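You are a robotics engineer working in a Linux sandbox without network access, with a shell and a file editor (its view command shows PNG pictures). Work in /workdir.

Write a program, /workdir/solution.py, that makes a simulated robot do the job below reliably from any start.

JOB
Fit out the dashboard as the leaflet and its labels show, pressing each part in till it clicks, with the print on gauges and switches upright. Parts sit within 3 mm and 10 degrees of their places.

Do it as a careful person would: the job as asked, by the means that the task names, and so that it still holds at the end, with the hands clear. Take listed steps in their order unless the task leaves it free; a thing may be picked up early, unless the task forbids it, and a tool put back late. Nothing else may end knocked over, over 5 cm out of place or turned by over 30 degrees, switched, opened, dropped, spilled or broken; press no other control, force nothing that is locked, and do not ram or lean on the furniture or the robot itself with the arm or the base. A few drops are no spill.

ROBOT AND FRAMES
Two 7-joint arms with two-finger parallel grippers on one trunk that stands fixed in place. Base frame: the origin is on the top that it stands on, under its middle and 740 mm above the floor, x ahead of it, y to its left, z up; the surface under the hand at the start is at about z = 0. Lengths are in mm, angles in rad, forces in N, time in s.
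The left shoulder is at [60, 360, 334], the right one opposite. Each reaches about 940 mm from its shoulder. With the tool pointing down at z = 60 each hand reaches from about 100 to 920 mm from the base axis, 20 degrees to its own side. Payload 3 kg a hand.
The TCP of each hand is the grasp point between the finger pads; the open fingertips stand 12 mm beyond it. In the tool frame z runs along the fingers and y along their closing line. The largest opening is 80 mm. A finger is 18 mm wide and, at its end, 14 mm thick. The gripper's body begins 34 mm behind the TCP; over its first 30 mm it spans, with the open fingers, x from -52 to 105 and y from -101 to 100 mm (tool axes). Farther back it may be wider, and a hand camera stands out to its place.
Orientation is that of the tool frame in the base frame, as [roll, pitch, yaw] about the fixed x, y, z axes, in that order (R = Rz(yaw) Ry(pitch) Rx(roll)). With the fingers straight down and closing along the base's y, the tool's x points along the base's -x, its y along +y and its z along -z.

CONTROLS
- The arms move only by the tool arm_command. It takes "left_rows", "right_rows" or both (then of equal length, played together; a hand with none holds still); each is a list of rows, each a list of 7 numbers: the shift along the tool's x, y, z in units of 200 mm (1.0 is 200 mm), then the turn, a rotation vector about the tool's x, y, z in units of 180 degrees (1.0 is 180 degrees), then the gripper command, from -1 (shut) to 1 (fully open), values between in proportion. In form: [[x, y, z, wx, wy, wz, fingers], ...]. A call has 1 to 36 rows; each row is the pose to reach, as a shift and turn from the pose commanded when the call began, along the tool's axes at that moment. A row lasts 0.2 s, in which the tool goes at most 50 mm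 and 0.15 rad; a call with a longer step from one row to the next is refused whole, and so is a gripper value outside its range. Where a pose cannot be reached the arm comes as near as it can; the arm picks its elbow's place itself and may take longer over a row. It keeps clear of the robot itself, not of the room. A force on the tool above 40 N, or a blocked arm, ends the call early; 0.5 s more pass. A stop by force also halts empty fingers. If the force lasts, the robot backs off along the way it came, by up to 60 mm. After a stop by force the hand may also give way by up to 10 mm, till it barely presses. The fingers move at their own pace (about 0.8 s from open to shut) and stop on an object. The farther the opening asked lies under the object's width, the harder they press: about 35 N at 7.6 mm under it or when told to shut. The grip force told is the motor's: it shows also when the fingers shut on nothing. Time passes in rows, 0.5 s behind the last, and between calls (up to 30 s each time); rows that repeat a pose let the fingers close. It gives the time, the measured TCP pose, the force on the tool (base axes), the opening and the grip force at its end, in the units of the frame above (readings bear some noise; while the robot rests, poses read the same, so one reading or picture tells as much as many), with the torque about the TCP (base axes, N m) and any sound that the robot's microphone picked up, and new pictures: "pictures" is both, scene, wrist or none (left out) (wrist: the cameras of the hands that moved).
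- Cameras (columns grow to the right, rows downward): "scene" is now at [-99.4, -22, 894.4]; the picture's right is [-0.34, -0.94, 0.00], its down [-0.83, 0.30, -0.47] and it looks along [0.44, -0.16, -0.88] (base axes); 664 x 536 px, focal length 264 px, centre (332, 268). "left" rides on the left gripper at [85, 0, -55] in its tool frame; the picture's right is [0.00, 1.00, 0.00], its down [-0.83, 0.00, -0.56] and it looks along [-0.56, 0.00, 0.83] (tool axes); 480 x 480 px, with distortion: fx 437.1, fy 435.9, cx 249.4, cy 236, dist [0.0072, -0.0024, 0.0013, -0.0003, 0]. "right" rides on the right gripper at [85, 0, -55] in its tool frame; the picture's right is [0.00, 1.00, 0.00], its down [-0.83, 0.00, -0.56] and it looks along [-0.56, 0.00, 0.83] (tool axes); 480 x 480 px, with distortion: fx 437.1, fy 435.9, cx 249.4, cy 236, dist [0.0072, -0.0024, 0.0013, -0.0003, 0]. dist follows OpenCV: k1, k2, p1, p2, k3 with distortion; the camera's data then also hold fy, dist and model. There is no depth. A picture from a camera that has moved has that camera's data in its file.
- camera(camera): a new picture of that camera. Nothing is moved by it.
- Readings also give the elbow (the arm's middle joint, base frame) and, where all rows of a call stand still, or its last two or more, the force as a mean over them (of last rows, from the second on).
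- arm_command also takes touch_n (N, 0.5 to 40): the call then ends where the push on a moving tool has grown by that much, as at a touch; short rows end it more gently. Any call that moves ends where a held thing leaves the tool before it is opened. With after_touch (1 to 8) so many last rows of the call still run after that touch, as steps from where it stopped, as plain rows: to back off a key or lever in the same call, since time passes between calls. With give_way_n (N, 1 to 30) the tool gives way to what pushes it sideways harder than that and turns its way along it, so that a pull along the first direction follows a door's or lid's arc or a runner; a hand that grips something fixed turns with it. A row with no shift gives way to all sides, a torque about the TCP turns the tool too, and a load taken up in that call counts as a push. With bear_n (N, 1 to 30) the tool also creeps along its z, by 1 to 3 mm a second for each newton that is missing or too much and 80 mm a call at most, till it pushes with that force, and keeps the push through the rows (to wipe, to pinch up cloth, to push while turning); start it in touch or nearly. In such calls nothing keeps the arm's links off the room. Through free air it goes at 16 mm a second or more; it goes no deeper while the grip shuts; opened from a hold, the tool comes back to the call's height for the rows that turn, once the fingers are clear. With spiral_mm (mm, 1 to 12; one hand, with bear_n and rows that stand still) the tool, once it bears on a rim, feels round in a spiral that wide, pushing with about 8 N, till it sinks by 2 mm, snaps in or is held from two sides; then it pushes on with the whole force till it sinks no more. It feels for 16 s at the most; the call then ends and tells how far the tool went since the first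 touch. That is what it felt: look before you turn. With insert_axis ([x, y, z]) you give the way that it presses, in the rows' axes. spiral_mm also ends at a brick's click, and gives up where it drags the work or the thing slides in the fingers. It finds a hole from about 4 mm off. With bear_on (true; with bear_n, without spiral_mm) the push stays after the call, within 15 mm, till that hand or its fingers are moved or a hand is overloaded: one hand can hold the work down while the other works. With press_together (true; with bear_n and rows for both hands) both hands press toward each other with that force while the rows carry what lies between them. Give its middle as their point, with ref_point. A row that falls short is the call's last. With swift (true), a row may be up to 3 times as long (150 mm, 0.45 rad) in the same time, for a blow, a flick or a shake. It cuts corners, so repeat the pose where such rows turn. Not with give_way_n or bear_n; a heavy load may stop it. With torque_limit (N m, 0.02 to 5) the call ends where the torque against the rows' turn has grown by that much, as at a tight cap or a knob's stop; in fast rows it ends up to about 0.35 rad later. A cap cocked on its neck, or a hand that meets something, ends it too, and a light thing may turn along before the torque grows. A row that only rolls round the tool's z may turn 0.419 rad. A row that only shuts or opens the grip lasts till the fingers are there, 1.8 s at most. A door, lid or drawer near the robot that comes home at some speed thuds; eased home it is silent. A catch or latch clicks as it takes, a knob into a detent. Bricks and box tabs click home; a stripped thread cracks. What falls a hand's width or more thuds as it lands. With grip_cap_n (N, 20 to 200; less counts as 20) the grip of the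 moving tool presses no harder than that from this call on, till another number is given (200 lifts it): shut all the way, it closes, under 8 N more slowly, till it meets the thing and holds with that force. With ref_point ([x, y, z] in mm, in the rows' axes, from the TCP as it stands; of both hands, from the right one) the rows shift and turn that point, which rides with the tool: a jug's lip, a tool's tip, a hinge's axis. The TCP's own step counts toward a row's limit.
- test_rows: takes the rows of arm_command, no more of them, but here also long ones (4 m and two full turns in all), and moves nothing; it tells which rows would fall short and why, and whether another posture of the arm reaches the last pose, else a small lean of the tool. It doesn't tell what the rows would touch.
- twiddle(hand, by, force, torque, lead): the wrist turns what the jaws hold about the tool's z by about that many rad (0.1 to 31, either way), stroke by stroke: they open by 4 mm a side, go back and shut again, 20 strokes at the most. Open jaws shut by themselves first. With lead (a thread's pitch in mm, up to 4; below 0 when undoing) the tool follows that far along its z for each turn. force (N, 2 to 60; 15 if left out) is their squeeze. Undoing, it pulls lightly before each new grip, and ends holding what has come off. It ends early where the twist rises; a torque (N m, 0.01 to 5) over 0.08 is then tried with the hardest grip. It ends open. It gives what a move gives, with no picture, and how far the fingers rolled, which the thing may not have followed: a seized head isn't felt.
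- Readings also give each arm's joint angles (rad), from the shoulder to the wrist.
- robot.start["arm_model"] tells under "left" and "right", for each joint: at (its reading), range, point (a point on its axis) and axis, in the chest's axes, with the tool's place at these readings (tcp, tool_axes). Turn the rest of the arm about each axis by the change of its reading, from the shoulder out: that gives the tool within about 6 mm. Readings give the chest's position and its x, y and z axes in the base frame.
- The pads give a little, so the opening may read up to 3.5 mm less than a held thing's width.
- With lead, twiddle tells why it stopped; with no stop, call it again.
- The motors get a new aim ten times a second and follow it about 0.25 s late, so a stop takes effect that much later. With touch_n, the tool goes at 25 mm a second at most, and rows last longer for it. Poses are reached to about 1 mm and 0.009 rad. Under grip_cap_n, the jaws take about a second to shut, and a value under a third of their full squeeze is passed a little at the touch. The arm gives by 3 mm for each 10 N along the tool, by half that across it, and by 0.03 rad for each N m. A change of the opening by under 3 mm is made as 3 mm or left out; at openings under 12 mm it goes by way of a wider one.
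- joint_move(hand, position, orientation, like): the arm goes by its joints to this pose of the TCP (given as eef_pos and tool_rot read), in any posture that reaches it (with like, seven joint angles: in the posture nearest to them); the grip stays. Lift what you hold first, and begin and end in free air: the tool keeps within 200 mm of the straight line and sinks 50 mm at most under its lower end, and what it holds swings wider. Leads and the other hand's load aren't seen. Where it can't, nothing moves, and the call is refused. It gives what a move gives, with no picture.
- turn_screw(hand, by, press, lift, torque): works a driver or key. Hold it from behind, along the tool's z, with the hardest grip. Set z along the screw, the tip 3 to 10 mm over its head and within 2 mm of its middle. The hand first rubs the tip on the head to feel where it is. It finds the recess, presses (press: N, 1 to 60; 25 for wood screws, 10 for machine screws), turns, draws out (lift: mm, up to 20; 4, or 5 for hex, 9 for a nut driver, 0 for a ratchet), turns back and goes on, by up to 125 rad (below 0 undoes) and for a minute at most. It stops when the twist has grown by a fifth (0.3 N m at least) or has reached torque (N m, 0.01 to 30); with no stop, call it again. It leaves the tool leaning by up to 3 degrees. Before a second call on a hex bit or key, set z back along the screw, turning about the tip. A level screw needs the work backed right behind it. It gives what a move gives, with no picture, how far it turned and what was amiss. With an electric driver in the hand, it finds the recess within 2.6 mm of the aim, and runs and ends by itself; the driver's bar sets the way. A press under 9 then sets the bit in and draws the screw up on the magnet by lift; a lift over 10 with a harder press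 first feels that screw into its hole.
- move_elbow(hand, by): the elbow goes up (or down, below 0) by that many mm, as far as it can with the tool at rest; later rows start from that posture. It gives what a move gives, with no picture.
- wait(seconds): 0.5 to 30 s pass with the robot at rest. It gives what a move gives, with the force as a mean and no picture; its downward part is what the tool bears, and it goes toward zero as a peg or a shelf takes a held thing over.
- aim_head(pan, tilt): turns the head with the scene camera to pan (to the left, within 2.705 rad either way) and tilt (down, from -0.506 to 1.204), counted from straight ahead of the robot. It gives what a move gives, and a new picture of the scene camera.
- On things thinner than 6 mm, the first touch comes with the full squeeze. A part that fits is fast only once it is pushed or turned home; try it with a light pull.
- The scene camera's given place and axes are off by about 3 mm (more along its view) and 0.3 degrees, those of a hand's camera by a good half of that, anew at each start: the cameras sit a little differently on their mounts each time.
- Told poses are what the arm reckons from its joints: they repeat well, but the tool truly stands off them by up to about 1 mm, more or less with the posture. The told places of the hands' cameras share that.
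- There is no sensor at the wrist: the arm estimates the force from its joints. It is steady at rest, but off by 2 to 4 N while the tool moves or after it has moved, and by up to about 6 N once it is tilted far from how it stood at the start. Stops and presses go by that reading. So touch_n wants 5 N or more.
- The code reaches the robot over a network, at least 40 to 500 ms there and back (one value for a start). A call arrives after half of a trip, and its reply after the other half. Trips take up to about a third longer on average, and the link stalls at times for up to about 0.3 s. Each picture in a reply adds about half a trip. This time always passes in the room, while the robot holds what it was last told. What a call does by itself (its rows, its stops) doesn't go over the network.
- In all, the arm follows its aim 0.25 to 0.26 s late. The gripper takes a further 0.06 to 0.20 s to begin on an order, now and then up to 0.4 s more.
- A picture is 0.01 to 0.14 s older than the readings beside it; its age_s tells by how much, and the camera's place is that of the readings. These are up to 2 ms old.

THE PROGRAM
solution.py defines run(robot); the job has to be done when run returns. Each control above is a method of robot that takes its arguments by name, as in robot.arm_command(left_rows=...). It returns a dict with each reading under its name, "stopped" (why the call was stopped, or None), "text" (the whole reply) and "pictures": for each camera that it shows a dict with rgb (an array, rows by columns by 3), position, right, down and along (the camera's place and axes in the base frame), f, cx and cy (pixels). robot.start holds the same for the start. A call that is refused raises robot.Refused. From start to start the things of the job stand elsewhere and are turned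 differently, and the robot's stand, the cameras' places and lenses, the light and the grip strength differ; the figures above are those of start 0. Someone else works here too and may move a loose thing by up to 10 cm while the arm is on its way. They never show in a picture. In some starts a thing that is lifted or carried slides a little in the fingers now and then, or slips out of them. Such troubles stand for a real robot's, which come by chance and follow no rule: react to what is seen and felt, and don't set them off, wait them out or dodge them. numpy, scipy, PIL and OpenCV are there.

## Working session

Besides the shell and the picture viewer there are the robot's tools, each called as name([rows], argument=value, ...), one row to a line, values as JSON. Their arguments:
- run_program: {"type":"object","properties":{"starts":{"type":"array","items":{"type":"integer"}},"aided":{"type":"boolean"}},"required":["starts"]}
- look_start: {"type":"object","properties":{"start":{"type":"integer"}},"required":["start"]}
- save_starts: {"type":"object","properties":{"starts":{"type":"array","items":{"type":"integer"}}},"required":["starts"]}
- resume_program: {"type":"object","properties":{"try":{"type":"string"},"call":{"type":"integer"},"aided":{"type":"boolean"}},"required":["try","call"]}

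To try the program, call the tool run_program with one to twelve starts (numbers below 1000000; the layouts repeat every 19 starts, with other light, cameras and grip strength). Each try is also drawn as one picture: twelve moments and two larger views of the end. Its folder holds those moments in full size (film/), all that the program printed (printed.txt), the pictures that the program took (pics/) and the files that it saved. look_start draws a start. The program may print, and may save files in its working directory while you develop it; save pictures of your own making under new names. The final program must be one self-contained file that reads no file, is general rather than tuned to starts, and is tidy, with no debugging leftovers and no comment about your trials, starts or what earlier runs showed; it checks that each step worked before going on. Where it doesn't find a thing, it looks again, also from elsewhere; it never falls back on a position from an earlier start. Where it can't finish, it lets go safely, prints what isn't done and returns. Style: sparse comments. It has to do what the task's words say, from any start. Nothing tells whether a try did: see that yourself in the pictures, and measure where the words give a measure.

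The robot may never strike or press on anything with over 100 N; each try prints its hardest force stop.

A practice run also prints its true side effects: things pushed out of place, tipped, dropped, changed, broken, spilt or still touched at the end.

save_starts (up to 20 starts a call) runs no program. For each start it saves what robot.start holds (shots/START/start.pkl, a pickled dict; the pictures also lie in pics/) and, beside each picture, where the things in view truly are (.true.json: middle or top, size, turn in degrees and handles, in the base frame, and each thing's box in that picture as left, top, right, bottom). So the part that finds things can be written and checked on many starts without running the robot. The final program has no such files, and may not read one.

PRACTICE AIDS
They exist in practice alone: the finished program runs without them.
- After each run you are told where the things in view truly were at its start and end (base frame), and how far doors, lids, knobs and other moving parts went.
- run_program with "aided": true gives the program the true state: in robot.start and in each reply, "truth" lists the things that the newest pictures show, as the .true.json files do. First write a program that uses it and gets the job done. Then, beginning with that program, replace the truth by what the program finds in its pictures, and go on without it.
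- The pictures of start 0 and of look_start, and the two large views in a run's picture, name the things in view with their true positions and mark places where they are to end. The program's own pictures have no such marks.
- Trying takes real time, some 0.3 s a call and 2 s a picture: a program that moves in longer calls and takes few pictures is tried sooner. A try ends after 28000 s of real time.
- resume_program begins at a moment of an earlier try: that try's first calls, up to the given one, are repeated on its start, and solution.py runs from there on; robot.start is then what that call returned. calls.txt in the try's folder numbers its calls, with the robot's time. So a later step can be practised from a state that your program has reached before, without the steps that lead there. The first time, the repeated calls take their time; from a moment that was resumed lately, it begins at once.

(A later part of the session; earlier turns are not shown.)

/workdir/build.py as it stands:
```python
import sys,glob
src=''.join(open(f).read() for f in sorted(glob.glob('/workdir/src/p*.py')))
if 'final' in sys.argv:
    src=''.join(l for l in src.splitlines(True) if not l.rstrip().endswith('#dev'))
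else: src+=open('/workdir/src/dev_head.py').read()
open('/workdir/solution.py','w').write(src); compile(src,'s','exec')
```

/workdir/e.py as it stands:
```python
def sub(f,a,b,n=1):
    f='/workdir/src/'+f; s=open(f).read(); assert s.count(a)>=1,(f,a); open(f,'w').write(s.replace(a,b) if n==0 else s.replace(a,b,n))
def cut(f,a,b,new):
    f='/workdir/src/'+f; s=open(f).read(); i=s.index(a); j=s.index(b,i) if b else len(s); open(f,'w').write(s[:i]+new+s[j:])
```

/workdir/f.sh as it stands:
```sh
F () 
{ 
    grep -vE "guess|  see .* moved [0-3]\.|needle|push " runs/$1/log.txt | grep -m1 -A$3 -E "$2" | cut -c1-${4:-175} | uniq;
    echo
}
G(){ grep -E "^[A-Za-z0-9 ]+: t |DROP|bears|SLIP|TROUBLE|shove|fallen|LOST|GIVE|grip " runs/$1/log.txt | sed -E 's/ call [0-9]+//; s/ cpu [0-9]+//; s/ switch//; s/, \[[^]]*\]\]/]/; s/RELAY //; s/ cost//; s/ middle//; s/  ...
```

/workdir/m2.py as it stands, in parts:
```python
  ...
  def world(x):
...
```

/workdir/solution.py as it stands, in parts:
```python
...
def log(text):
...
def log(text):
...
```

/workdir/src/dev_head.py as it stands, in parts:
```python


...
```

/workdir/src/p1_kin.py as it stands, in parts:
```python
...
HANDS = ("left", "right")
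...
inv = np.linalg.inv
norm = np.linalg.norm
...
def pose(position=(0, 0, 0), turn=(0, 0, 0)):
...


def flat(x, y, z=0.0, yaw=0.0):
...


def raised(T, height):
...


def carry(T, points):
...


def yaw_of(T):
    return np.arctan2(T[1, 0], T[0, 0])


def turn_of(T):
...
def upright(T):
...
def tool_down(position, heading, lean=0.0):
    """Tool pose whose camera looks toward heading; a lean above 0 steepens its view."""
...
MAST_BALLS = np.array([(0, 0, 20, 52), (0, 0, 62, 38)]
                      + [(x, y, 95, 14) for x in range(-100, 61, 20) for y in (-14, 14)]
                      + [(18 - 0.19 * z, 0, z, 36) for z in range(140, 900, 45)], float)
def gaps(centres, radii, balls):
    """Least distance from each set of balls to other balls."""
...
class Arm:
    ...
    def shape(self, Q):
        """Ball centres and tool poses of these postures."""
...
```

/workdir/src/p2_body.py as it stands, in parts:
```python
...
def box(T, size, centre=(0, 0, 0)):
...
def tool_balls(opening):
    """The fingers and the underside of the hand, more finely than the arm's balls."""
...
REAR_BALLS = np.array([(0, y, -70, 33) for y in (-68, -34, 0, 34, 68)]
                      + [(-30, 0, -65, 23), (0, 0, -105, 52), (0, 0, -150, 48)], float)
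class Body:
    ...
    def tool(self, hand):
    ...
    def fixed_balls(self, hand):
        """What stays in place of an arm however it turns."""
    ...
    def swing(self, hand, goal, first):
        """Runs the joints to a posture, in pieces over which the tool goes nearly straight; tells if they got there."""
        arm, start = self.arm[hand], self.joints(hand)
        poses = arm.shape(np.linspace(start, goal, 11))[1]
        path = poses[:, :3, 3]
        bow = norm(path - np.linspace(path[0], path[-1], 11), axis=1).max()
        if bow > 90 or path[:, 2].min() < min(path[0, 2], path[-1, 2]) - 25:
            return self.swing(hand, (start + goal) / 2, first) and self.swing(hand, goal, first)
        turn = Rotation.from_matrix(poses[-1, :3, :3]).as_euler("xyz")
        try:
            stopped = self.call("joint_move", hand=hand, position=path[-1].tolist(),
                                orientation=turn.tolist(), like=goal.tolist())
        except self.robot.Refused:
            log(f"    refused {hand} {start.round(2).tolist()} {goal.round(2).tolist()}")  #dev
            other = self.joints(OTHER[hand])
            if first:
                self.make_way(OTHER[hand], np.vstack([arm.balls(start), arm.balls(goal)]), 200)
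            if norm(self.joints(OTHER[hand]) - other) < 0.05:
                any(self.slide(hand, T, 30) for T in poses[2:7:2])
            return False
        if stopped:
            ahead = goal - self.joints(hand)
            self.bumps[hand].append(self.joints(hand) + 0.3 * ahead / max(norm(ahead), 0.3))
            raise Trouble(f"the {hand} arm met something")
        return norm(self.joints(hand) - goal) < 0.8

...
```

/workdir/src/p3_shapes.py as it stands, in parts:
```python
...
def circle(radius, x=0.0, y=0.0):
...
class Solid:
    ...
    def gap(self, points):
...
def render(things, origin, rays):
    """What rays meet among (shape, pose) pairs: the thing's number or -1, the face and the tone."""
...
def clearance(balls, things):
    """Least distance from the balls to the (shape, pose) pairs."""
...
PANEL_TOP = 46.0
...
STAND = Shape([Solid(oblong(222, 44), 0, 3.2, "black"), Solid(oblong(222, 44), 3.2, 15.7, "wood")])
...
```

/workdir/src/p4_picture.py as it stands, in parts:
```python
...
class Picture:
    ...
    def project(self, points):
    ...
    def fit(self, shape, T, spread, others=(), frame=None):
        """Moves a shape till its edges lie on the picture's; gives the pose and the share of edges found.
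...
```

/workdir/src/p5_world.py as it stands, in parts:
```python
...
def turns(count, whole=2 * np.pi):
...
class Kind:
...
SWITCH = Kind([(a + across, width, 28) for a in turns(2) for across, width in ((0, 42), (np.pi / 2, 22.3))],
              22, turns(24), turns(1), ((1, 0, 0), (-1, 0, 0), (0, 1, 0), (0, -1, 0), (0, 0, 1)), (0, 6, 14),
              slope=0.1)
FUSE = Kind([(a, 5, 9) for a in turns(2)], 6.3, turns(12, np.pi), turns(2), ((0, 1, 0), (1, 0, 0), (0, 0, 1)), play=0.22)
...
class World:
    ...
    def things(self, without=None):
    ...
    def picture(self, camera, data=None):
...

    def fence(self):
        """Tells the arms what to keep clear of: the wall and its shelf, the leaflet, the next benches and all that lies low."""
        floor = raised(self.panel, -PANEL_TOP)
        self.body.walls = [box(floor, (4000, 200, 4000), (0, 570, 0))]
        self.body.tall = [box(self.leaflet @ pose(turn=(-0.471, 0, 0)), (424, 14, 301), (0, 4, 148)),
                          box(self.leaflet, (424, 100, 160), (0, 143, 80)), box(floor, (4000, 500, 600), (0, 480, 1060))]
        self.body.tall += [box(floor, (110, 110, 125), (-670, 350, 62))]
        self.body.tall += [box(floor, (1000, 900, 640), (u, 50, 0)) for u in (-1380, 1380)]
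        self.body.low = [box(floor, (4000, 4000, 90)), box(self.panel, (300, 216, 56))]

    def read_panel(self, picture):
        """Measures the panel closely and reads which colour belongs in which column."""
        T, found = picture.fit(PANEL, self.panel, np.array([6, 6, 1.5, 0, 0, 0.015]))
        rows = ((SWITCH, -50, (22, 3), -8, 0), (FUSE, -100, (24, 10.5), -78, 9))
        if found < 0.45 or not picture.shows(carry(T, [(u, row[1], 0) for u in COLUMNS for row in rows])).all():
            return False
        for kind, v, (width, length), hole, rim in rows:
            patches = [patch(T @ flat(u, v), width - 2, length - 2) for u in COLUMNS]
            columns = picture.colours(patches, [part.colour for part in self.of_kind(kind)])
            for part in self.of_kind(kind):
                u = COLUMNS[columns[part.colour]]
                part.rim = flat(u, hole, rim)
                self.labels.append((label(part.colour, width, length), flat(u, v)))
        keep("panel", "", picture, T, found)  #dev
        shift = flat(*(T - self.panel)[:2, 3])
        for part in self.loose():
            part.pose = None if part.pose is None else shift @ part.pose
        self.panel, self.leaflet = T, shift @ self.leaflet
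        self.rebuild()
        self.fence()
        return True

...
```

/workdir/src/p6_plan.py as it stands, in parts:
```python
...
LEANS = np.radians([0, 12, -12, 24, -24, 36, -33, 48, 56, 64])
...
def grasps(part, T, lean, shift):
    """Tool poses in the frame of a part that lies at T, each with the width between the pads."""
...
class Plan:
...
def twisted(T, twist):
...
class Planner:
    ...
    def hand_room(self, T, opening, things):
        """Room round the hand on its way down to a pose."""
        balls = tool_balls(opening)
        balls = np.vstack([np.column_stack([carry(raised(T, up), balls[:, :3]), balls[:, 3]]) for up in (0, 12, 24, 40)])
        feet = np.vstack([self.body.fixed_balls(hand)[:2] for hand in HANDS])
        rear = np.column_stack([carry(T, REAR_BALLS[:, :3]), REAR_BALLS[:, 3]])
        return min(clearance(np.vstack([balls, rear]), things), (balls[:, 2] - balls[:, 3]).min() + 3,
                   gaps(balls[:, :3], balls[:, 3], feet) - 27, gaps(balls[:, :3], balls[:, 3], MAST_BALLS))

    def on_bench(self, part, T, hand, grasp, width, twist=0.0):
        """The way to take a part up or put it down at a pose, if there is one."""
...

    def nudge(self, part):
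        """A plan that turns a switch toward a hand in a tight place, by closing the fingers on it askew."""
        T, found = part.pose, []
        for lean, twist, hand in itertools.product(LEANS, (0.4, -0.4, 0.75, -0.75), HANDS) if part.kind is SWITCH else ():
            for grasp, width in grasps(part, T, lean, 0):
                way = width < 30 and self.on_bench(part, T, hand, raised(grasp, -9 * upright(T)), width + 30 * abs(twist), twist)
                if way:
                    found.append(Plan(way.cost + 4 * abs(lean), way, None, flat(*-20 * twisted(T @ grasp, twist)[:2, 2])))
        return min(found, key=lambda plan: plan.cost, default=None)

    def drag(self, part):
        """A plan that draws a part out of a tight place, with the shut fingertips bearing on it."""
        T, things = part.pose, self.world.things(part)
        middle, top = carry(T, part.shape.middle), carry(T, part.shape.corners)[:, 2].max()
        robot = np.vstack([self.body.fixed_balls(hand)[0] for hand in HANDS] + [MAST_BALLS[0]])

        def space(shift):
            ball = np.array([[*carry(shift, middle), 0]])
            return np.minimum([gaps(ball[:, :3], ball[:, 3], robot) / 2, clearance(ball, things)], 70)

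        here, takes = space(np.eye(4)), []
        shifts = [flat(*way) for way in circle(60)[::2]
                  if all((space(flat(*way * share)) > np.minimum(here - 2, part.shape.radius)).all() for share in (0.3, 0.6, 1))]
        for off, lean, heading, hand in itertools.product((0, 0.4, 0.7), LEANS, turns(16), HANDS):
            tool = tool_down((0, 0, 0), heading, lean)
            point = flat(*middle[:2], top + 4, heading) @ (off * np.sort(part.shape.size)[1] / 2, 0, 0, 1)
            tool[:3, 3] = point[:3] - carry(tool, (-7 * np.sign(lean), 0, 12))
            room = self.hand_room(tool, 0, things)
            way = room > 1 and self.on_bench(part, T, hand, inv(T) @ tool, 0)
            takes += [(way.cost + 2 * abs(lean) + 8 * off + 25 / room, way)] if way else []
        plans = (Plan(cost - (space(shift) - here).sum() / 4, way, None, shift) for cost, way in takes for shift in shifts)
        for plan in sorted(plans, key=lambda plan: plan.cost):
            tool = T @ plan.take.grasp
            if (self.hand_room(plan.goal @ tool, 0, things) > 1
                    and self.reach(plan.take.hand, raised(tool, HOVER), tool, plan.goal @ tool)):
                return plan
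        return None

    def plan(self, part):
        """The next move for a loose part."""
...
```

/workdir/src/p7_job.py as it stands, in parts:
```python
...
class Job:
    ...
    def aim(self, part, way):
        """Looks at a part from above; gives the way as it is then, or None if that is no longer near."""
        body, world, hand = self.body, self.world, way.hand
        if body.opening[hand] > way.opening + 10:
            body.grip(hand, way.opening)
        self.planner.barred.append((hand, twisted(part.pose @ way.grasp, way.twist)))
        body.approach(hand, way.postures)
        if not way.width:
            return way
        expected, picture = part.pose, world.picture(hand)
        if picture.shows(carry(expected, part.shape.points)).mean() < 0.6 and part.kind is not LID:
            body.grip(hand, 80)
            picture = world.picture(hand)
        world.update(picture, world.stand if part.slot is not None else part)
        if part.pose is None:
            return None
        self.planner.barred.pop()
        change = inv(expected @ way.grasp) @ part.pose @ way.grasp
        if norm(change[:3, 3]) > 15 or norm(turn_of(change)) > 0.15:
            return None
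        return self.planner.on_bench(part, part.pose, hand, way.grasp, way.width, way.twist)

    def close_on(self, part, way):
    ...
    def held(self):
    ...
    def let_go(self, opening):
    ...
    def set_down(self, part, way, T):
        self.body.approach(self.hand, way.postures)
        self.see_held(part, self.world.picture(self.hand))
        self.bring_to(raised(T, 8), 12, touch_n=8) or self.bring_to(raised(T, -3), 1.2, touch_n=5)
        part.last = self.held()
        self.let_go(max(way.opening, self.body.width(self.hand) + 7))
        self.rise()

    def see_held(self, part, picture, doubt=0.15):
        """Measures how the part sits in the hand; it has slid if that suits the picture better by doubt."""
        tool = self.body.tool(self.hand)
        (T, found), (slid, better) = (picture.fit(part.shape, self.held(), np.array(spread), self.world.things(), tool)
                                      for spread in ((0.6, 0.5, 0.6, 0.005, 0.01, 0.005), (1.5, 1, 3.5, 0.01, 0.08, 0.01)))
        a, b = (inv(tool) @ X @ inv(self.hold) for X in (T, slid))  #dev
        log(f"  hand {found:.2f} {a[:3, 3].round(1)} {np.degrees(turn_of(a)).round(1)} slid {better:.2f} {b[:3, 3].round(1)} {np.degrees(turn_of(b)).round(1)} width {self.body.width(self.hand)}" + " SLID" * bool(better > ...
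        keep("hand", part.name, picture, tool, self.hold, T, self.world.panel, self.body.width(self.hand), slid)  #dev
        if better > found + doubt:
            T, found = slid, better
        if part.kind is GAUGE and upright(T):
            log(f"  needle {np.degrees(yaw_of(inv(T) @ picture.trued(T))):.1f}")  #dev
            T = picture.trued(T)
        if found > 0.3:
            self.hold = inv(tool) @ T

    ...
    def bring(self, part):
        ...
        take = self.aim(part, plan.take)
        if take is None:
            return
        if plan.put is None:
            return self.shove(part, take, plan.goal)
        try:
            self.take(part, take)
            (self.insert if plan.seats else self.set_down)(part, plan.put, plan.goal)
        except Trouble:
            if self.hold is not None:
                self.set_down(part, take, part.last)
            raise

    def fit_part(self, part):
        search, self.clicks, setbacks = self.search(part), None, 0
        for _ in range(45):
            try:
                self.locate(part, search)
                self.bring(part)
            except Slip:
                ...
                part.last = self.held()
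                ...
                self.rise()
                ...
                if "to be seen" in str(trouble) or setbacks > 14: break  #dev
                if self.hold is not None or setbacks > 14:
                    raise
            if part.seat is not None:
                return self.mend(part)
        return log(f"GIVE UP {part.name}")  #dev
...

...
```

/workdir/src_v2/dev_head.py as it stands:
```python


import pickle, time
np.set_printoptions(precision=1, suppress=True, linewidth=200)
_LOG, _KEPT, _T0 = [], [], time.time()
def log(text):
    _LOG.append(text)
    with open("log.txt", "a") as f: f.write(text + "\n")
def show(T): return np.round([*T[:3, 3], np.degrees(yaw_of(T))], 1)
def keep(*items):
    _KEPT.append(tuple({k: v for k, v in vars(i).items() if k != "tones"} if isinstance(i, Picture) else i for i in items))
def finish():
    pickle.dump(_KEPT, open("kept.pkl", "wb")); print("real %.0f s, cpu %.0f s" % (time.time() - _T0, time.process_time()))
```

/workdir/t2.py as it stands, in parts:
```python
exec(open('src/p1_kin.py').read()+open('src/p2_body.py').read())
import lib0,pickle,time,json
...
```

```bash
cd /workdir; python - <<'E'
from e import *
sub('p7_job.py',"""        self.planner.barred.pop()
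        change = inv(expected @ way.grasp) @ part.pose @ way.grasp
        if norm(change[:3, 3]) > 15 or norm(turn_of(change)) > 0.15:
            return None
        return self.planner.on_bench(part, part.pose, hand, way.grasp, way.width, way.twist)
""","""        tilt = turn_of(part.pose @ inv(expected)) * (1, 1, 0)
        if not upright(expected) and norm(tilt) < 0.3:  # a lying part's tilt shows poorly: take the mean
            middle = flat(*carry(part.pose, part.shape.middle))
            part.pose = middle @ pose(turn=-tilt / 2) @ inv(middle) @ part.pose
        change = inv(expected @ way.grasp) @ part.pose @ way.grasp
        if norm(change[:3, 3]) > 15 or norm(turn_of(change)) > 0.15:
            return None
        self.planner.barred.pop()
        return self.planner.on_bench(part, part.pose, hand, way.grasp, way.width, way.twist)
""")
E
. ./f.sh; for s in 90 86 71 52; do echo == $s; G 042_start$s 110 | grep -vE "^  (f |grip)" | head -50; done
```

```text
== 90
ANCHOR: t 16 left 1.3 width 42/58 lean -0
  regrip 44
DROP ANCHOR
SLIP ANCHOR
ANCHOR: t 50 left 6.6 width 47/58 lean -24 shift 5 put 48 down [-0.2 -0 -1 ]
ANCHOR: t 112 left 1.6 width 22/38 lean -1
HORN: t 163 left 5 width 22/38 lean -24
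DROP HORN
SLIP HORN
HORN: t 183 left -8.8 width 0/16 lean 12 shift 30 DRAG
  shove 0 off [ 0.2 -0.3 -0.3] by [60 0.]
  bears [ 0.9 -0.9 -2.9] None
  shoved [-0.3 -1.6 -3.2] None
HORN: t 230 left 13.5 width 47/63 lean -0 shift 4 put -0 down [-1 -0 -0.1]
HORN: t 284 left 6.7 width 47/58 lean 48 shift 7 put -24 down [-0.2 -0 -1 ]
HORN: t 302 left 8.3 width 47/58 lean 48 shift 7 put -24 down [-0.3 -0 -1 ]
TROUBLE the left arm does not reach the HORN (call 112)
HORN: t 302 left 11 width 47/63 lean 48 shift 7 put -33 down [-0.1 -0 -1 ]
HORN: t 310 left 11.4 width 47/63 lean 48 shift 7 put -33 down [-0.1 -0 -1 ]
TROUBLE the left arm does not reach the HORN (call 116)
HORN: t 310 left 14.5 width 47/63 lean 48 shift 7 put -33 down [-0.1 -0 -1 ]
TROUBLE the left arm does not get there (call 145)
HORN: t 348 left 10.8 width 47/54 lean -12 shift 6 put 56 down [-0.4 -0 -0.9]
HORN: t 411 left 2.4 width 22/38 lean -2
HORN: t 428 left 1.8 width 22/38 lean -0
PUMP: t 466 right 8.3 width 22/38 lean 36
DROP PUMP
SLIP PUMP
PUMP: t 504 left 9.8 width 47/63 lean -0 shift 4 put -0 down [-1 -0 -0.1]
PUMP: t 549 left 6.2 width 47/63 lean 48 shift 8 put -24 down [-0.2 -0 -1 ]
TROUBLE the left arm does not get there (call 243)
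PUMP: t 586 left 7.6 width 47/63 lean -24 shift 8 put 48 down [-0.2 -0 -1 ]
PUMP: t 626 left 4 width 42/58 lean 29
== 86
ANCHOR: t 21 left 1.4 width 22/38 lean -0
DROP ANCHOR
SLIP ANCHOR
ANCHOR: t 52 left 25.3 width 47/63 lean -24 shift 6 put -24 down [ 1 0 -0.1]
ANCHOR: t 74 left 23.4 width 47/63 lean -24 shift 9 put -24 down [ 1 -0 -0.1]
ANCHOR: t 119 right 8.6 width 47/63 lean 48 shift 4 put -24 down [ 0.2 -0 -1 ]
ANCHOR: t 140 right 7.3 width 47/63 lean -24 shift 5 put 56 down [ 0.1  0 -1 ]
ANCHOR: t 190 left 2.7 width 22/38 lean -0
ANCHOR: t 209 left 3.5 width 42/58 lean -12
TROUBLE the fingers missed the ANCHOR (call 79)
ANCHOR: t 239 left 4.1 width 22/38 lean -0
HORN: t 298 left 2.3 width 22/38 lean -0
DROP HORN
SLIP HORN
HORN: t 326 left 5.1 width 24/40 lean -24 put 48 down [ 0 -0.1 -1 ]
HORN: t 376 left 2 width 42/58 lean -0
PUMP: t 430 right 8.1 width 42/58 lean -12
TROUBLE the right arm does not reach the PUMP (call 168)
PUMP: t 446 right 7.9 width 42/58 lean 12
TROUBLE the right arm does not reach the PUMP (call 171)
PUMP: t 454 left 8.6 width 42/58 lean 12 shift 6
DROP PUMP
SLIP PUMP
PUMP: t 538 left 1.9 width 0/7 lean -33 shift 42 DRAG
TROUBLE the left arm does not reach the PUMP (call 232)
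PUMP: t 561 right 2.7 width 0/7 lean 64 shift 40 DRAG
  shove 0 off [ 0.1 -0.1 -0.5] by [23 55.]
  bears [-0 -0.1 -1.8] None
  shoved [-0.9  0.1 -9.2] None
PUMP: t 602 right 0.2 width 0/7 lean 56 shift 31 DRAG
  shove 0 off [0 0.3 0 ] by [23 55.]
  bears [-0.1  0.7 -2.1] None
  shoved [  0.1   0.2 -10.2] None
PUMP: t 648 left 0.2 width 0/7 lean -33 shift 31 DRAG
  shove 0 off [-1 0.4 -0.2] by [-23 55.]
  bears [-1.3  0.1 -1.9] None
  shoved [ 20.6 -49.6  -1.8] stopped in row 3 (left hand): the arm was blocked (hand on something outside); th
PUMP: t 684 right -0.2 width 0/7 lean 56 shift 30 DRAG
  shove 0 off [-0.5  0.1 -0.6] by [23 55.]
  bears [-0.5  0.3 -2.1] None
  shoved [-1 -1 -2.3] None
PUMP: t 716 left 11.4 width 47/63 lean 48 shift 5 put -24 down [-0.2 -0 -1 ]
TROUBLE no free way for the left arm (call 299)
PUMP: t 730 right 9.9 width 47/63 lean 48 shift 5 put -24 down [-0.2 -0 -1 ]
PUMP: t 752 right 11.1 width 47/63 lean 48 shift 5 put -24 down [-0.3 -0 -1 ]
PUMP: t 757 right 11.2 width 47/63 lean 48 shift 5 put -24 down [-0.3 -0 -1 ]
PUMP: t 814 left 4.3 width 42/58 lean 24
== 71
ANCHOR: t 28 left 1.5 width 42/58 lean -0
  regrip 45.7
DROP ANCHOR
SLIP ANCHOR
ANCHOR: t 70 left 14.4 width 47/63 lean -0 shift 3 put -0 down [-1 0.1 -0.1]
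ANCHOR: t 106 left 12.9 width 47/58 lean -0 shift 5 put -0 down [-1 0 -0.1]
ANCHOR: t 161 right 9.5 width 47/63 lean 48 shift 5 put -24 down [-0.2 -0 -1 ]
ANCHOR: t 177 right 10.7 width 47/63 lean 48 shift 5 put -24 down [-0.3 -0 -1 ]
ANCHOR: t 246 left 2.2 width 22/38 lean 0
HORN: t 302 left 4.3 width 22/38 lean -24
DROP HORN
SLIP HORN
HORN: t 333 left 24.9 width 47/54 lean 12 shift 5 put 12 down [ 1 0 -0.1]
HORN: t 397 right 9 width 47/63 lean 48 shift 4 put -24 down [ 0.2 -0 -1 ]
HORN: t 413 right 9.6 width 47/63 lean 48 shift 5 put -24 down [ 0.2 -0 -1 ]
HORN: t 413 right 9.6 width 47/63 lean 48 shift 6 put -24 down [ 0.2  0 -1 ]
HORN: t 413 right 10.7 width 47/63 lean 48 shift 7 put -24 down [ 0.3  0 -1 ]
HORN: t 413 right 10.8 width 47/63 lean 48 shift 7 put -24 down [ 0.3  0 -1 ]
HORN: t 476 left 2.9 width 42/58 lean -8
HORN: t 493 left 4.4 width 22/38 lean -12
PUMP: t 546 right 8 width 22/38 lean 36
DROP PUMP
SLIP PUMP
PUMP: t 589 left 9.6 width 47/58 lean -24 shift 5 put 48 down [ 0.1  0 -1 ]
PUMP: t 603 left 9.4 width 47/58 lean -24 shift 6 put 48 down [ 0.2 -0 -1 ]
PUMP: t 647 left 4.2 width 42/58 lean -24
== 52
ANCHOR: t 23 left 1.5 width 42/58 lean -0
TROUBLE the fingers missed the ANCHOR (call 20)
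ANCHOR: t 51 left 1.4 width 42/58 lean -0
DROP ANCHOR
SLIP ANCHOR
ANCHOR: t 93 left -16.6 width 0/16 lean -12 shift 2 DRAG
  shove 0 off [ 0.1 -0.9  1.1] by [42 42.]
  bears [ 0.3 -1.7 -4.8] None
  shoved [ 0.4 -2.2 -4.7] None
ANCHOR: t 144 left 29.3 width 47/58 lean 12 put 12 down [ 0 -0.1  1 ]
ANCHOR: t 204 left 20.8 width 24/40 lean -24 put 48 down [-0 -1 0.2]
ANCHOR: t 274 left 9.8 width 24/40 lean -0 put -0 down [ 0.1 -0.9 -0.3]
SLIP ANCHOR
ANCHOR: t 317 left 21.4 width 47/63 lean 12 shift 5 put 12 down [-1 0 -0.1]
ANCHOR: t 414 right 10.2 width 47/63 lean 48 shift 5 put -24 down [-0.2  0 -1 ]
ANCHOR: t 432 right 11.2 width 47/63 lean 48 shift 5 put -24 down [-0.3  0 -1 ]
ANCHOR: t 480 left 3.3 width 22/38 lean 11
HORN: t 538 left 3.9 width 22/38 lean -24
DROP HORN
SLIP HORN
HORN: t 569 left 16.1 width 22/38 lean -24 shift 14
TROUBLE the left arm does not reach the HORN (call 200)
HORN: t 587 left 17.3 width 22/33 lean -33 shift 14
HORN: t 627 left 1.8 width 22/38 lean 0
PUMP: t 677 right 8.1 width 22/38 lean 36
DROP PUMP
SLIP PUMP
PUMP: t 718 left 10.6 width 47/63 lean -12 shift 5 put 56 down [ 0.3  0 -1 ]
PUMP: t 773 left 4.4 width 42/58 lean -24
  regrip 43.7
SLIP PUMP
PUMP: t 822 right 4.8 width 24/40 lean 48 put -24 down [-0 -0 -1.]
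PUMP: t 877 right 3.1 width 42/58 lean -0
```

```bash
cd /workdir; python build.py final; wc solution.py; python -m pyflakes solution.py 2>&1 | head; awk 'length>120{print FILENAME": "FNR": "length": "$0}' solution.py; grep -n "as trouble\|log(\|keep(\|show(" solution.py; python - <<'E'
import ast,re
src=open('/workdir/solution.py').read(); t=ast.parse(src)
names=set()
for n in ast.walk(t):
    if isinstance(n,(ast.FunctionDef,ast.ClassDef)): names.add(n.name)
    if isinstance(n,ast.Assign):
        for x in n.targets:
            for y in ast.walk(x):
                if isinstance(y,ast.Name): names.add(y.id)
                if isinstance(y,ast.Attribute): names.add(y.attr)
print([n for n in names if len(re.findall(r'\b'+n+r'\b',src))<2])
E
```

```text
 1788 11457 92316 solution.py
python3.13: No module named pyflakes
solution.py: 432: 123:         cost = norm(np.maximum(margin - gap, 0), axis=0) + 10 * np.maximum(40 - gap.min(0), 0) + 6 * norm(Q - here, axis=1)
solution.py: 497: 126:         new.foot, new.head, new.corners, new.middle = (carry(T, p) for p in (self.foot, self.head, self.corners, self.middle))
solution.py: 714: 126:         x, y = np.moveaxis(np.clip(np.rint(self.project(points)), 0, np.array(self.clear.shape[::-1]) - 1).astype(int), -1, 0)
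solution.py: 771: 130:         step = max(np.sort(shape.size)[1] / 36, shape.radius / 60, norm(centre - self.origin) / self.focal[0] / 1.5, radius / 160)
solution.py: 774: 125:         half = int((norm((corners - middle)[:, :2], axis=1).max() + min(slant, 1.5) * np.ptp(corners[:, 2])) / step) + margin
solution.py: 781: 122:             which, _, sprite = render([(shape, flat(*centre[:2], 0, yaw) @ flat(*-middle[:2]) @ rest)], self.origin, rays)
solution.py: 896: 121: FUSE = Kind([(a, 5, 9) for a in turns(2)], 6.3, turns(12, np.pi), turns(2), ((0, 1, 0), (1, 0, 0), (0, 0, 1)), play=0.22)
solution.py: 1019: 128:         """Tells the arms what to keep clear of: the wall and its shelf, the leaflet, the next benches and all that lies low."""
solution.py: 1023: 121:                           box(self.leaflet, (424, 100, 160), (0, 143, 80)), box(floor, (4000, 500, 600), (0, 480, 1060))]
solution.py: 1201: 124:     return [(inv(T) @ flat(x, y, z, np.arctan2(T[1, k], T[0, k]) + side) @ tool_down((shift, 0, 0), 0, lean), shape.size[k])
solution.py: 1257: 121:         balls = np.vstack([np.column_stack([carry(raised(T, up), balls[:, :3]), balls[:, 3]]) for up in (0, 12, 24, 40)])
solution.py: 1269: 124:         things = [(shape, raised(at, -3 * (shape is STAND and part.kind is FUSE))) for shape, at in self.world.things(part)]
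solution.py: 1372: 122:         for lean, twist, hand in itertools.product(LEANS, (0.4, -0.4, 0.75, -0.75), HANDS) if part.kind is SWITCH else ():
solution.py: 1374: 129:                 way = width < 30 and self.on_bench(part, T, hand, raised(grasp, -9 * upright(T)), width + 30 * abs(twist), twist)
solution.py: 1376: 122:                     found.append(Plan(way.cost + 4 * abs(lean), way, None, flat(*-20 * twisted(T @ grasp, twist)[:2, 2])))
solution.py: 1391: 129:                   if all((space(flat(*way * share)) > np.minimum(here - 2, part.shape.radius)).all() for share in (0.3, 0.6, 1))]
solution.py: 1399: 123:         plans = (Plan(cost - (space(shift) - here).sum() / 4, way, None, shift) for cost, way in takes for shift in shifts)
solution.py: 1612: 123:                                       for spread in ((0.6, 0.5, 0.6, 0.005, 0.01, 0.005), (1.5, 1, 3.5, 0.01, 0.08, 0.01)))
solution.py: 1621: 123:         """Puts the held part into its hole as far as the fingers allow; gives the rim as seen, or None if it is not in."""
464:    level = np.log((np.asarray(rgb, np.float32) + 20) / np.add(COLOURS["bench"], 20, dtype=np.float32))
657:    green = np.log(pixels + 1) @ (-0.5, 1, -0.5)
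1450:            except Trouble as trouble:
1762:            except Trouble as trouble:
1785:    except Exception as trouble:
[]
```

```bash
cd /workdir; cp -r src src_v6; python - <<'E'
from e import *
sub('p2_body.py',"""        cost = norm(np.maximum(margin - gap, 0), axis=0) + 10 * np.maximum(40 - gap.min(0), 0) + 6 * norm(Q - here, axis=1)
""","""        crowding = norm(np.maximum(margin - gap, 0), axis=0) + 10 * np.maximum(40 - gap.min(0), 0)
        cost = crowding + 6 * norm(Q - here, axis=1)
""")
sub('p2_body.py','''"""Runs the joints to a posture, in pieces over which the tool goes nearly straight; tells if they got there."""''','''"""Runs the joints to a posture, in pieces that keep the tool's way straight; tells if they got there."""''')
sub('p3_shapes.py',"""        new.foot, new.head, new.corners, new.middle = (carry(T, p) for p in (self.foot, self.head, self.corners, self.middle))
""","""        new.foot, new.head = carry(T, self.foot), carry(T, self.head)
        new.corners, new.middle = carry(T, self.corners), carry(T, self.middle)
""")
sub('p4_picture.py',"""        x, y = np.moveaxis(np.clip(np.rint(self.project(points)), 0, np.array(self.clear.shape[::-1]) - 1).astype(int), -1, 0)
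        return self.clear[y, x] > 0
""","""        pixels = np.clip(np.rint(self.project(points)), 0, np.array(self.clear.shape[::-1]) - 1).astype(int)
        return self.clear[pixels[..., 1], pixels[..., 0]] > 0
""")
sub('p4_picture.py',"""        step = max(np.sort(shape.size)[1] / 36, shape.radius / 60, norm(centre - self.origin) / self.focal[0] / 1.5, radius / 160)
        margin, wide = int(max(5, np.sort(shape.size)[1] / 8) / step) + 1, int(radius / step)
        slant = norm((centre - self.origin)[:2]) / (self.origin[2] - top)
        half = int((norm((corners - middle)[:, :2], axis=1).max() + min(slant, 1.5) * np.ptp(corners[:, 2])) / step) + margin
""","""        breadth, pixel = np.sort(shape.size)[1], norm(centre - self.origin) / self.focal[0]
        step = max(breadth / 36, shape.radius / 60, pixel / 1.5, radius / 160)
        margin, wide = int(max(5, breadth / 8) / step) + 1, int(radius / step)
        slant = min(norm((centre - self.origin)[:2]) / (self.origin[2] - top), 1.5)
        half = int((norm((corners - middle)[:, :2], axis=1).max() + slant * np.ptp(corners[:, 2])) / step) + margin
""")
sub('p4_picture.py',"""            which, _, sprite = render([(shape, flat(*centre[:2], 0, yaw) @ flat(*-middle[:2]) @ rest)], self.origin, rays)
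""","""            T = flat(*centre[:2], 0, yaw) @ flat(*-middle[:2]) @ rest
            which, _, sprite = render([(shape, T)], self.origin, rays)
""")
sub('p5_world.py',"""FUSE = Kind([(a, 5, 9) for a in turns(2)], 6.3, turns(12, np.pi), turns(2), ((0, 1, 0), (1, 0, 0), (0, 0, 1)), play=0.22)
""","""FUSE = Kind([(a, 5, 9) for a in turns(2)], 6.3, turns(12, np.pi), turns(2), ((0, 1, 0), (1, 0, 0), (0, 0, 1)),
            play=0.22)
""")
cut('p5_world.py',"    def fence(self):","    def read_panel",'''    def fence(self):
        """Tells the arms what to keep clear of."""
        floor = raised(self.panel, -PANEL_TOP)
        leaflet = [box(self.leaflet @ pose(turn=(-0.471, 0, 0)), (424, 14, 301), (0, 4, 148)),
                   box(self.leaflet, (424, 100, 160), (0, 143, 80))]
        shelf = box(floor, (4000, 500, 600), (0, 480, 1060))
        back_corner = box(floor, (110, 110, 125), (-670, 350, 62))
        next_benches = [box(floor, (1000, 900, 640), (u, 50, 0)) for u in (-1380, 1380)]
        self.body.walls = [box(floor, (4000, 200, 4000), (0, 570, 0))]
        self.body.tall = [*leaflet, shelf, back_corner, *next_benches]
        self.body.low = [box(floor, (4000, 4000, 90)), box(self.panel, (300, 216, 56))]

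''')
sub('p6_plan.py',"""    return [(inv(T) @ flat(x, y, z, np.arctan2(T[1, k], T[0, k]) + side) @ tool_down((shift, 0, 0), 0, lean), shape.size[k])
""","""    tool = tool_down((shift, 0, 0), 0, lean)
    return [(inv(T) @ flat(x, y, z, np.arctan2(T[1, k], T[0, k]) + side) @ tool, shape.size[k])
""")
sub('p6_plan.py',"""        balls = tool_balls(opening)
        balls = np.vstack([np.column_stack([carry(raised(T, up), balls[:, :3]), balls[:, 3]]) for up in (0, 12, 24, 40)])
        feet = np.vstack([self.body.fixed_balls(hand)[:2] for hand in HANDS])
        rear = np.column_stack([carry(T, REAR_BALLS[:, :3]), REAR_BALLS[:, 3]])
        return min(clearance(np.vstack([balls, rear]), things), (balls[:, 2] - balls[:, 3]).min() + 3,
                   gaps(balls[:, :3], balls[:, 3], feet) - 27, gaps(balls[:, :3], balls[:, 3], MAST_BALLS))
""","""        front = tool_balls(opening)
        front = np.vstack([carry_balls(raised(T, up), front) for up in (0, 12, 24, 40)])
        centres, radii = front[:, :3], front[:, 3]
        feet = np.vstack([self.body.fixed_balls(hand)[:2] for hand in HANDS])
        return min(clearance(np.vstack([front, carry_balls(T, REAR_BALLS)]), things), (centres[:, 2] - radii).min() + 3,
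                   gaps(centres, radii, feet) - 27, gaps(centres, radii, MAST_BALLS))
""")
sub('p1_kin.py',"""def yaw_of(T):""","""def carry_balls(T, balls):
    return np.column_stack([carry(T, balls[:, :3]), balls[:, 3]])


def yaw_of(T):""")
sub('p6_plan.py',"""        things = [(shape, raised(at, -3 * (shape is STAND and part.kind is FUSE))) for shape, at in self.world.things(part)]
        room, opening = max((self.hand_room(tool, width + extra, things + [(part.shape, T)]), width + extra)
""","""        things = [(shape, raised(at, -3 * (shape is STAND and part.kind is FUSE)))
                  for shape, at in self.world.things(part)]
        room, opening = max((self.hand_room(tool, width + extra, things + [(part.shape, T)]), width + extra)
""")
cut('p6_plan.py',"    def nudge(self, part):","    def drag(",'''    def nudge(self, part):
        """A plan that turns a switch toward a hand in a tight place, by closing the fingers on it askew."""
        if part.kind is not SWITCH:
            return None
        T, found = part.pose, []
        for lean, twist, hand in itertools.product(LEANS, (0.4, -0.4, 0.75, -0.75), HANDS):
            for grasp, width in grasps(part, T, lean, 0):
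                lower = raised(grasp, -9 * upright(T))
                way = width < 30 and self.on_bench(part, T, hand, lower, width + 30 * abs(twist), twist)
                if way:
                    shift = flat(*-20 * twisted(T @ grasp, twist)[:2, 2])
                    found.append(Plan(way.cost + 4 * abs(lean), way, None, shift))
        return min(found, key=lambda plan: plan.cost, default=None)

''')
sub('p6_plan.py',"""        shifts = [flat(*way) for way in circle(60)[::2]
                  if all((space(flat(*way * share)) > np.minimum(here - 2, part.shape.radius)).all() for share in (0.3, 0.6, 1))]
""","""        least = np.minimum(here - 2, part.shape.radius)
        shifts = [flat(*way) for way in circle(60)[::2]
                  if all((space(flat(*way * share)) > least).all() for share in (0.3, 0.6, 1))]
""")
sub('p6_plan.py',"""        plans = (Plan(cost - (space(shift) - here).sum() / 4, way, None, shift) for cost, way in takes for shift in shifts)
""","""        plans = (Plan(cost - (space(shift) - here).sum() / 4, way, None, shift)
                 for cost, way in takes for shift in shifts)
""")
sub('p7_job.py',"""        tool = self.body.tool(self.hand)
        (T, found), (slid, better) = (picture.fit(part.shape, self.held(), np.array(spread), self.world.things(), tool)
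                                      for spread in ((0.6, 0.5, 0.6, 0.005, 0.01, 0.005), (1.5, 1, 3.5, 0.01, 0.08, 0.01)))
""","""        tool, things = self.body.tool(self.hand), self.world.things()
        T, found = picture.fit(part.shape, self.held(), np.array([0.6, 0.5, 0.6, 0.005, 0.01, 0.005]), things, tool)
        slid, better = picture.fit(part.shape, self.held(), np.array([1.5, 1, 3.5, 0.01, 0.08, 0.01]), things, tool)
""")
sub('p7_job.py','''"""Puts the held part into its hole as far as the fingers allow; gives the rim as seen, or None if it is not in."""''','''"""Puts the held part into its hole as far as the fingers allow; gives the rim as seen, or None if not in."""''')
sub('p7_job.py',"""            except Trouble as trouble:
                log(f"  view: {trouble}")  #dev
""","""            except Trouble:
                log(f"  view: {__import__('sys').exc_info()[1]}")  #dev
""")
sub('p7_job.py',"""                part.last = self.held()
                self.let_go(self.body.width(self.hand) + 30)
""","""                print(f"The {part.name} slipped out of the hand.")
                part.last = self.held()
                self.let_go(self.body.width(self.hand) + 30)
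""")
sub('p7_job.py',"""                if self.hold is not None or setbacks > 14:
                    raise
""","""                if self.hold is not None or setbacks > 14:
                    raise
                print(f"Trying again: {trouble}.")
""")
E
python build.py final; awk 'length>120{print FILENAME": "FNR": "length": "$0}' solution.py; sed -n '/^class Job/,$p' solution.py | tail -62
```

```text
                return self.settle(part, rim)
        plan = self.planner.plan(part)
        if not plan or plan.cost > 20 and upright(part.pose) and not part.shoved:
            plan = self.planner.nudge(part) or plan or self.planner.drag(part)
        if not part.sure and not (plan and plan.seats) and self.look(part.pose[:3, 3], part):
            return
        if not plan:
            part.absent += (part.pose[:2, 3],)
            self.lose(part)
            raise Trouble(f"the {part.name} is out of reach")
        take = self.aim(part, plan.take)
        if take is None:
            return
        if plan.put is None:
            return self.shove(part, take, plan.goal)
        try:
            self.take(part, take)
            (self.insert if plan.seats else self.set_down)(part, plan.put, plan.goal)
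        except Trouble:
            if self.hold is not None:
                self.set_down(part, take, part.last)
            raise

    def fit_part(self, part):
        search, self.clicks, setbacks = self.search(part), None, 0
        for _ in range(45):
            try:
                self.locate(part, search)
                self.bring(part)
            except Slip:
                print(f"The {part.name} slipped out of the hand.")
                part.last = self.held()
                self.let_go(self.body.width(self.hand) + 30)
                self.rise()
            except Trouble as trouble:
                setbacks += 1
                if self.hold is not None or setbacks > 14:
                    raise
                print(f"Trying again: {trouble}.")
            if part.seat is not None:
                return self.mend(part)
        raise Trouble(f"the {part.name} could not be fitted")

    def give_up(self):
        """Puts down what is still held, right where it is."""
        if self.hold is not None:
            self.body.load[self.hand] = []
            self.bring_to(raised(self.held(), -self.held()[2, 3] - 5), 8, touch_n=6)
            self.let_go(self.body.width(self.hand) + 7)
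            self.rise()


def run(robot):
    job = Job(robot)
    try:
        job.prepare()
        for part in job.world.parts:
            job.fit_part(part)
    except Exception as trouble:
        print("Stopped:", repr(trouble))
        job.give_up()
    print("Not done:", ", ".join(part.name for part in job.world.parts if part.seat is None) or "nothing")
```

```bash
cd /workdir; python build.py; cat > chk.py <<'E'
import sys,glob,re
for d in sorted(glob.glob(f'/workdir/runs/{sys.argv[1]}_start*')):
    print(d.split('/')[-1], sorted(__import__('os').listdir(d)))
    break
E
python chk.py 040; head -c 600 runs/040_start90/calls.txt
```

```text
040_start108 ['calls.txt', 'film', 'film.png', 'kept.pkl', 'log.txt', 'pics', 'printed.txt', 'solution.py']
1 0.3 s camera
2 13.1 s joint_move
3 13.3 s camera
4 16.2 s joint_move
5 16.4 s camera
6 23.5 s joint_move
7 25.8 s joint_move
8 28.6 s joint_move
9 31.5 s joint_move
10 31.8 s camera
11 32.5 s test_rows
12 34.4 s arm_command
13 36.4 s arm_command
14 37.9 s arm_command
15 39.2 s arm_command
16 40.6 s arm_command
17 43.0 s joint_move
18 43.3 s camera
19 45.9 s arm_command
20 47.4 s arm_command
21 52.7 s arm_command
22 54.0 s arm_command
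23 55.4 s arm_command
24 57.1 s arm_command
25 58.0 s arm_command
26 59.3 s arm_command
27 60.6 s arm_command
28 62.0 s arm_command
29 62.9 s arm_command
30 65.
```

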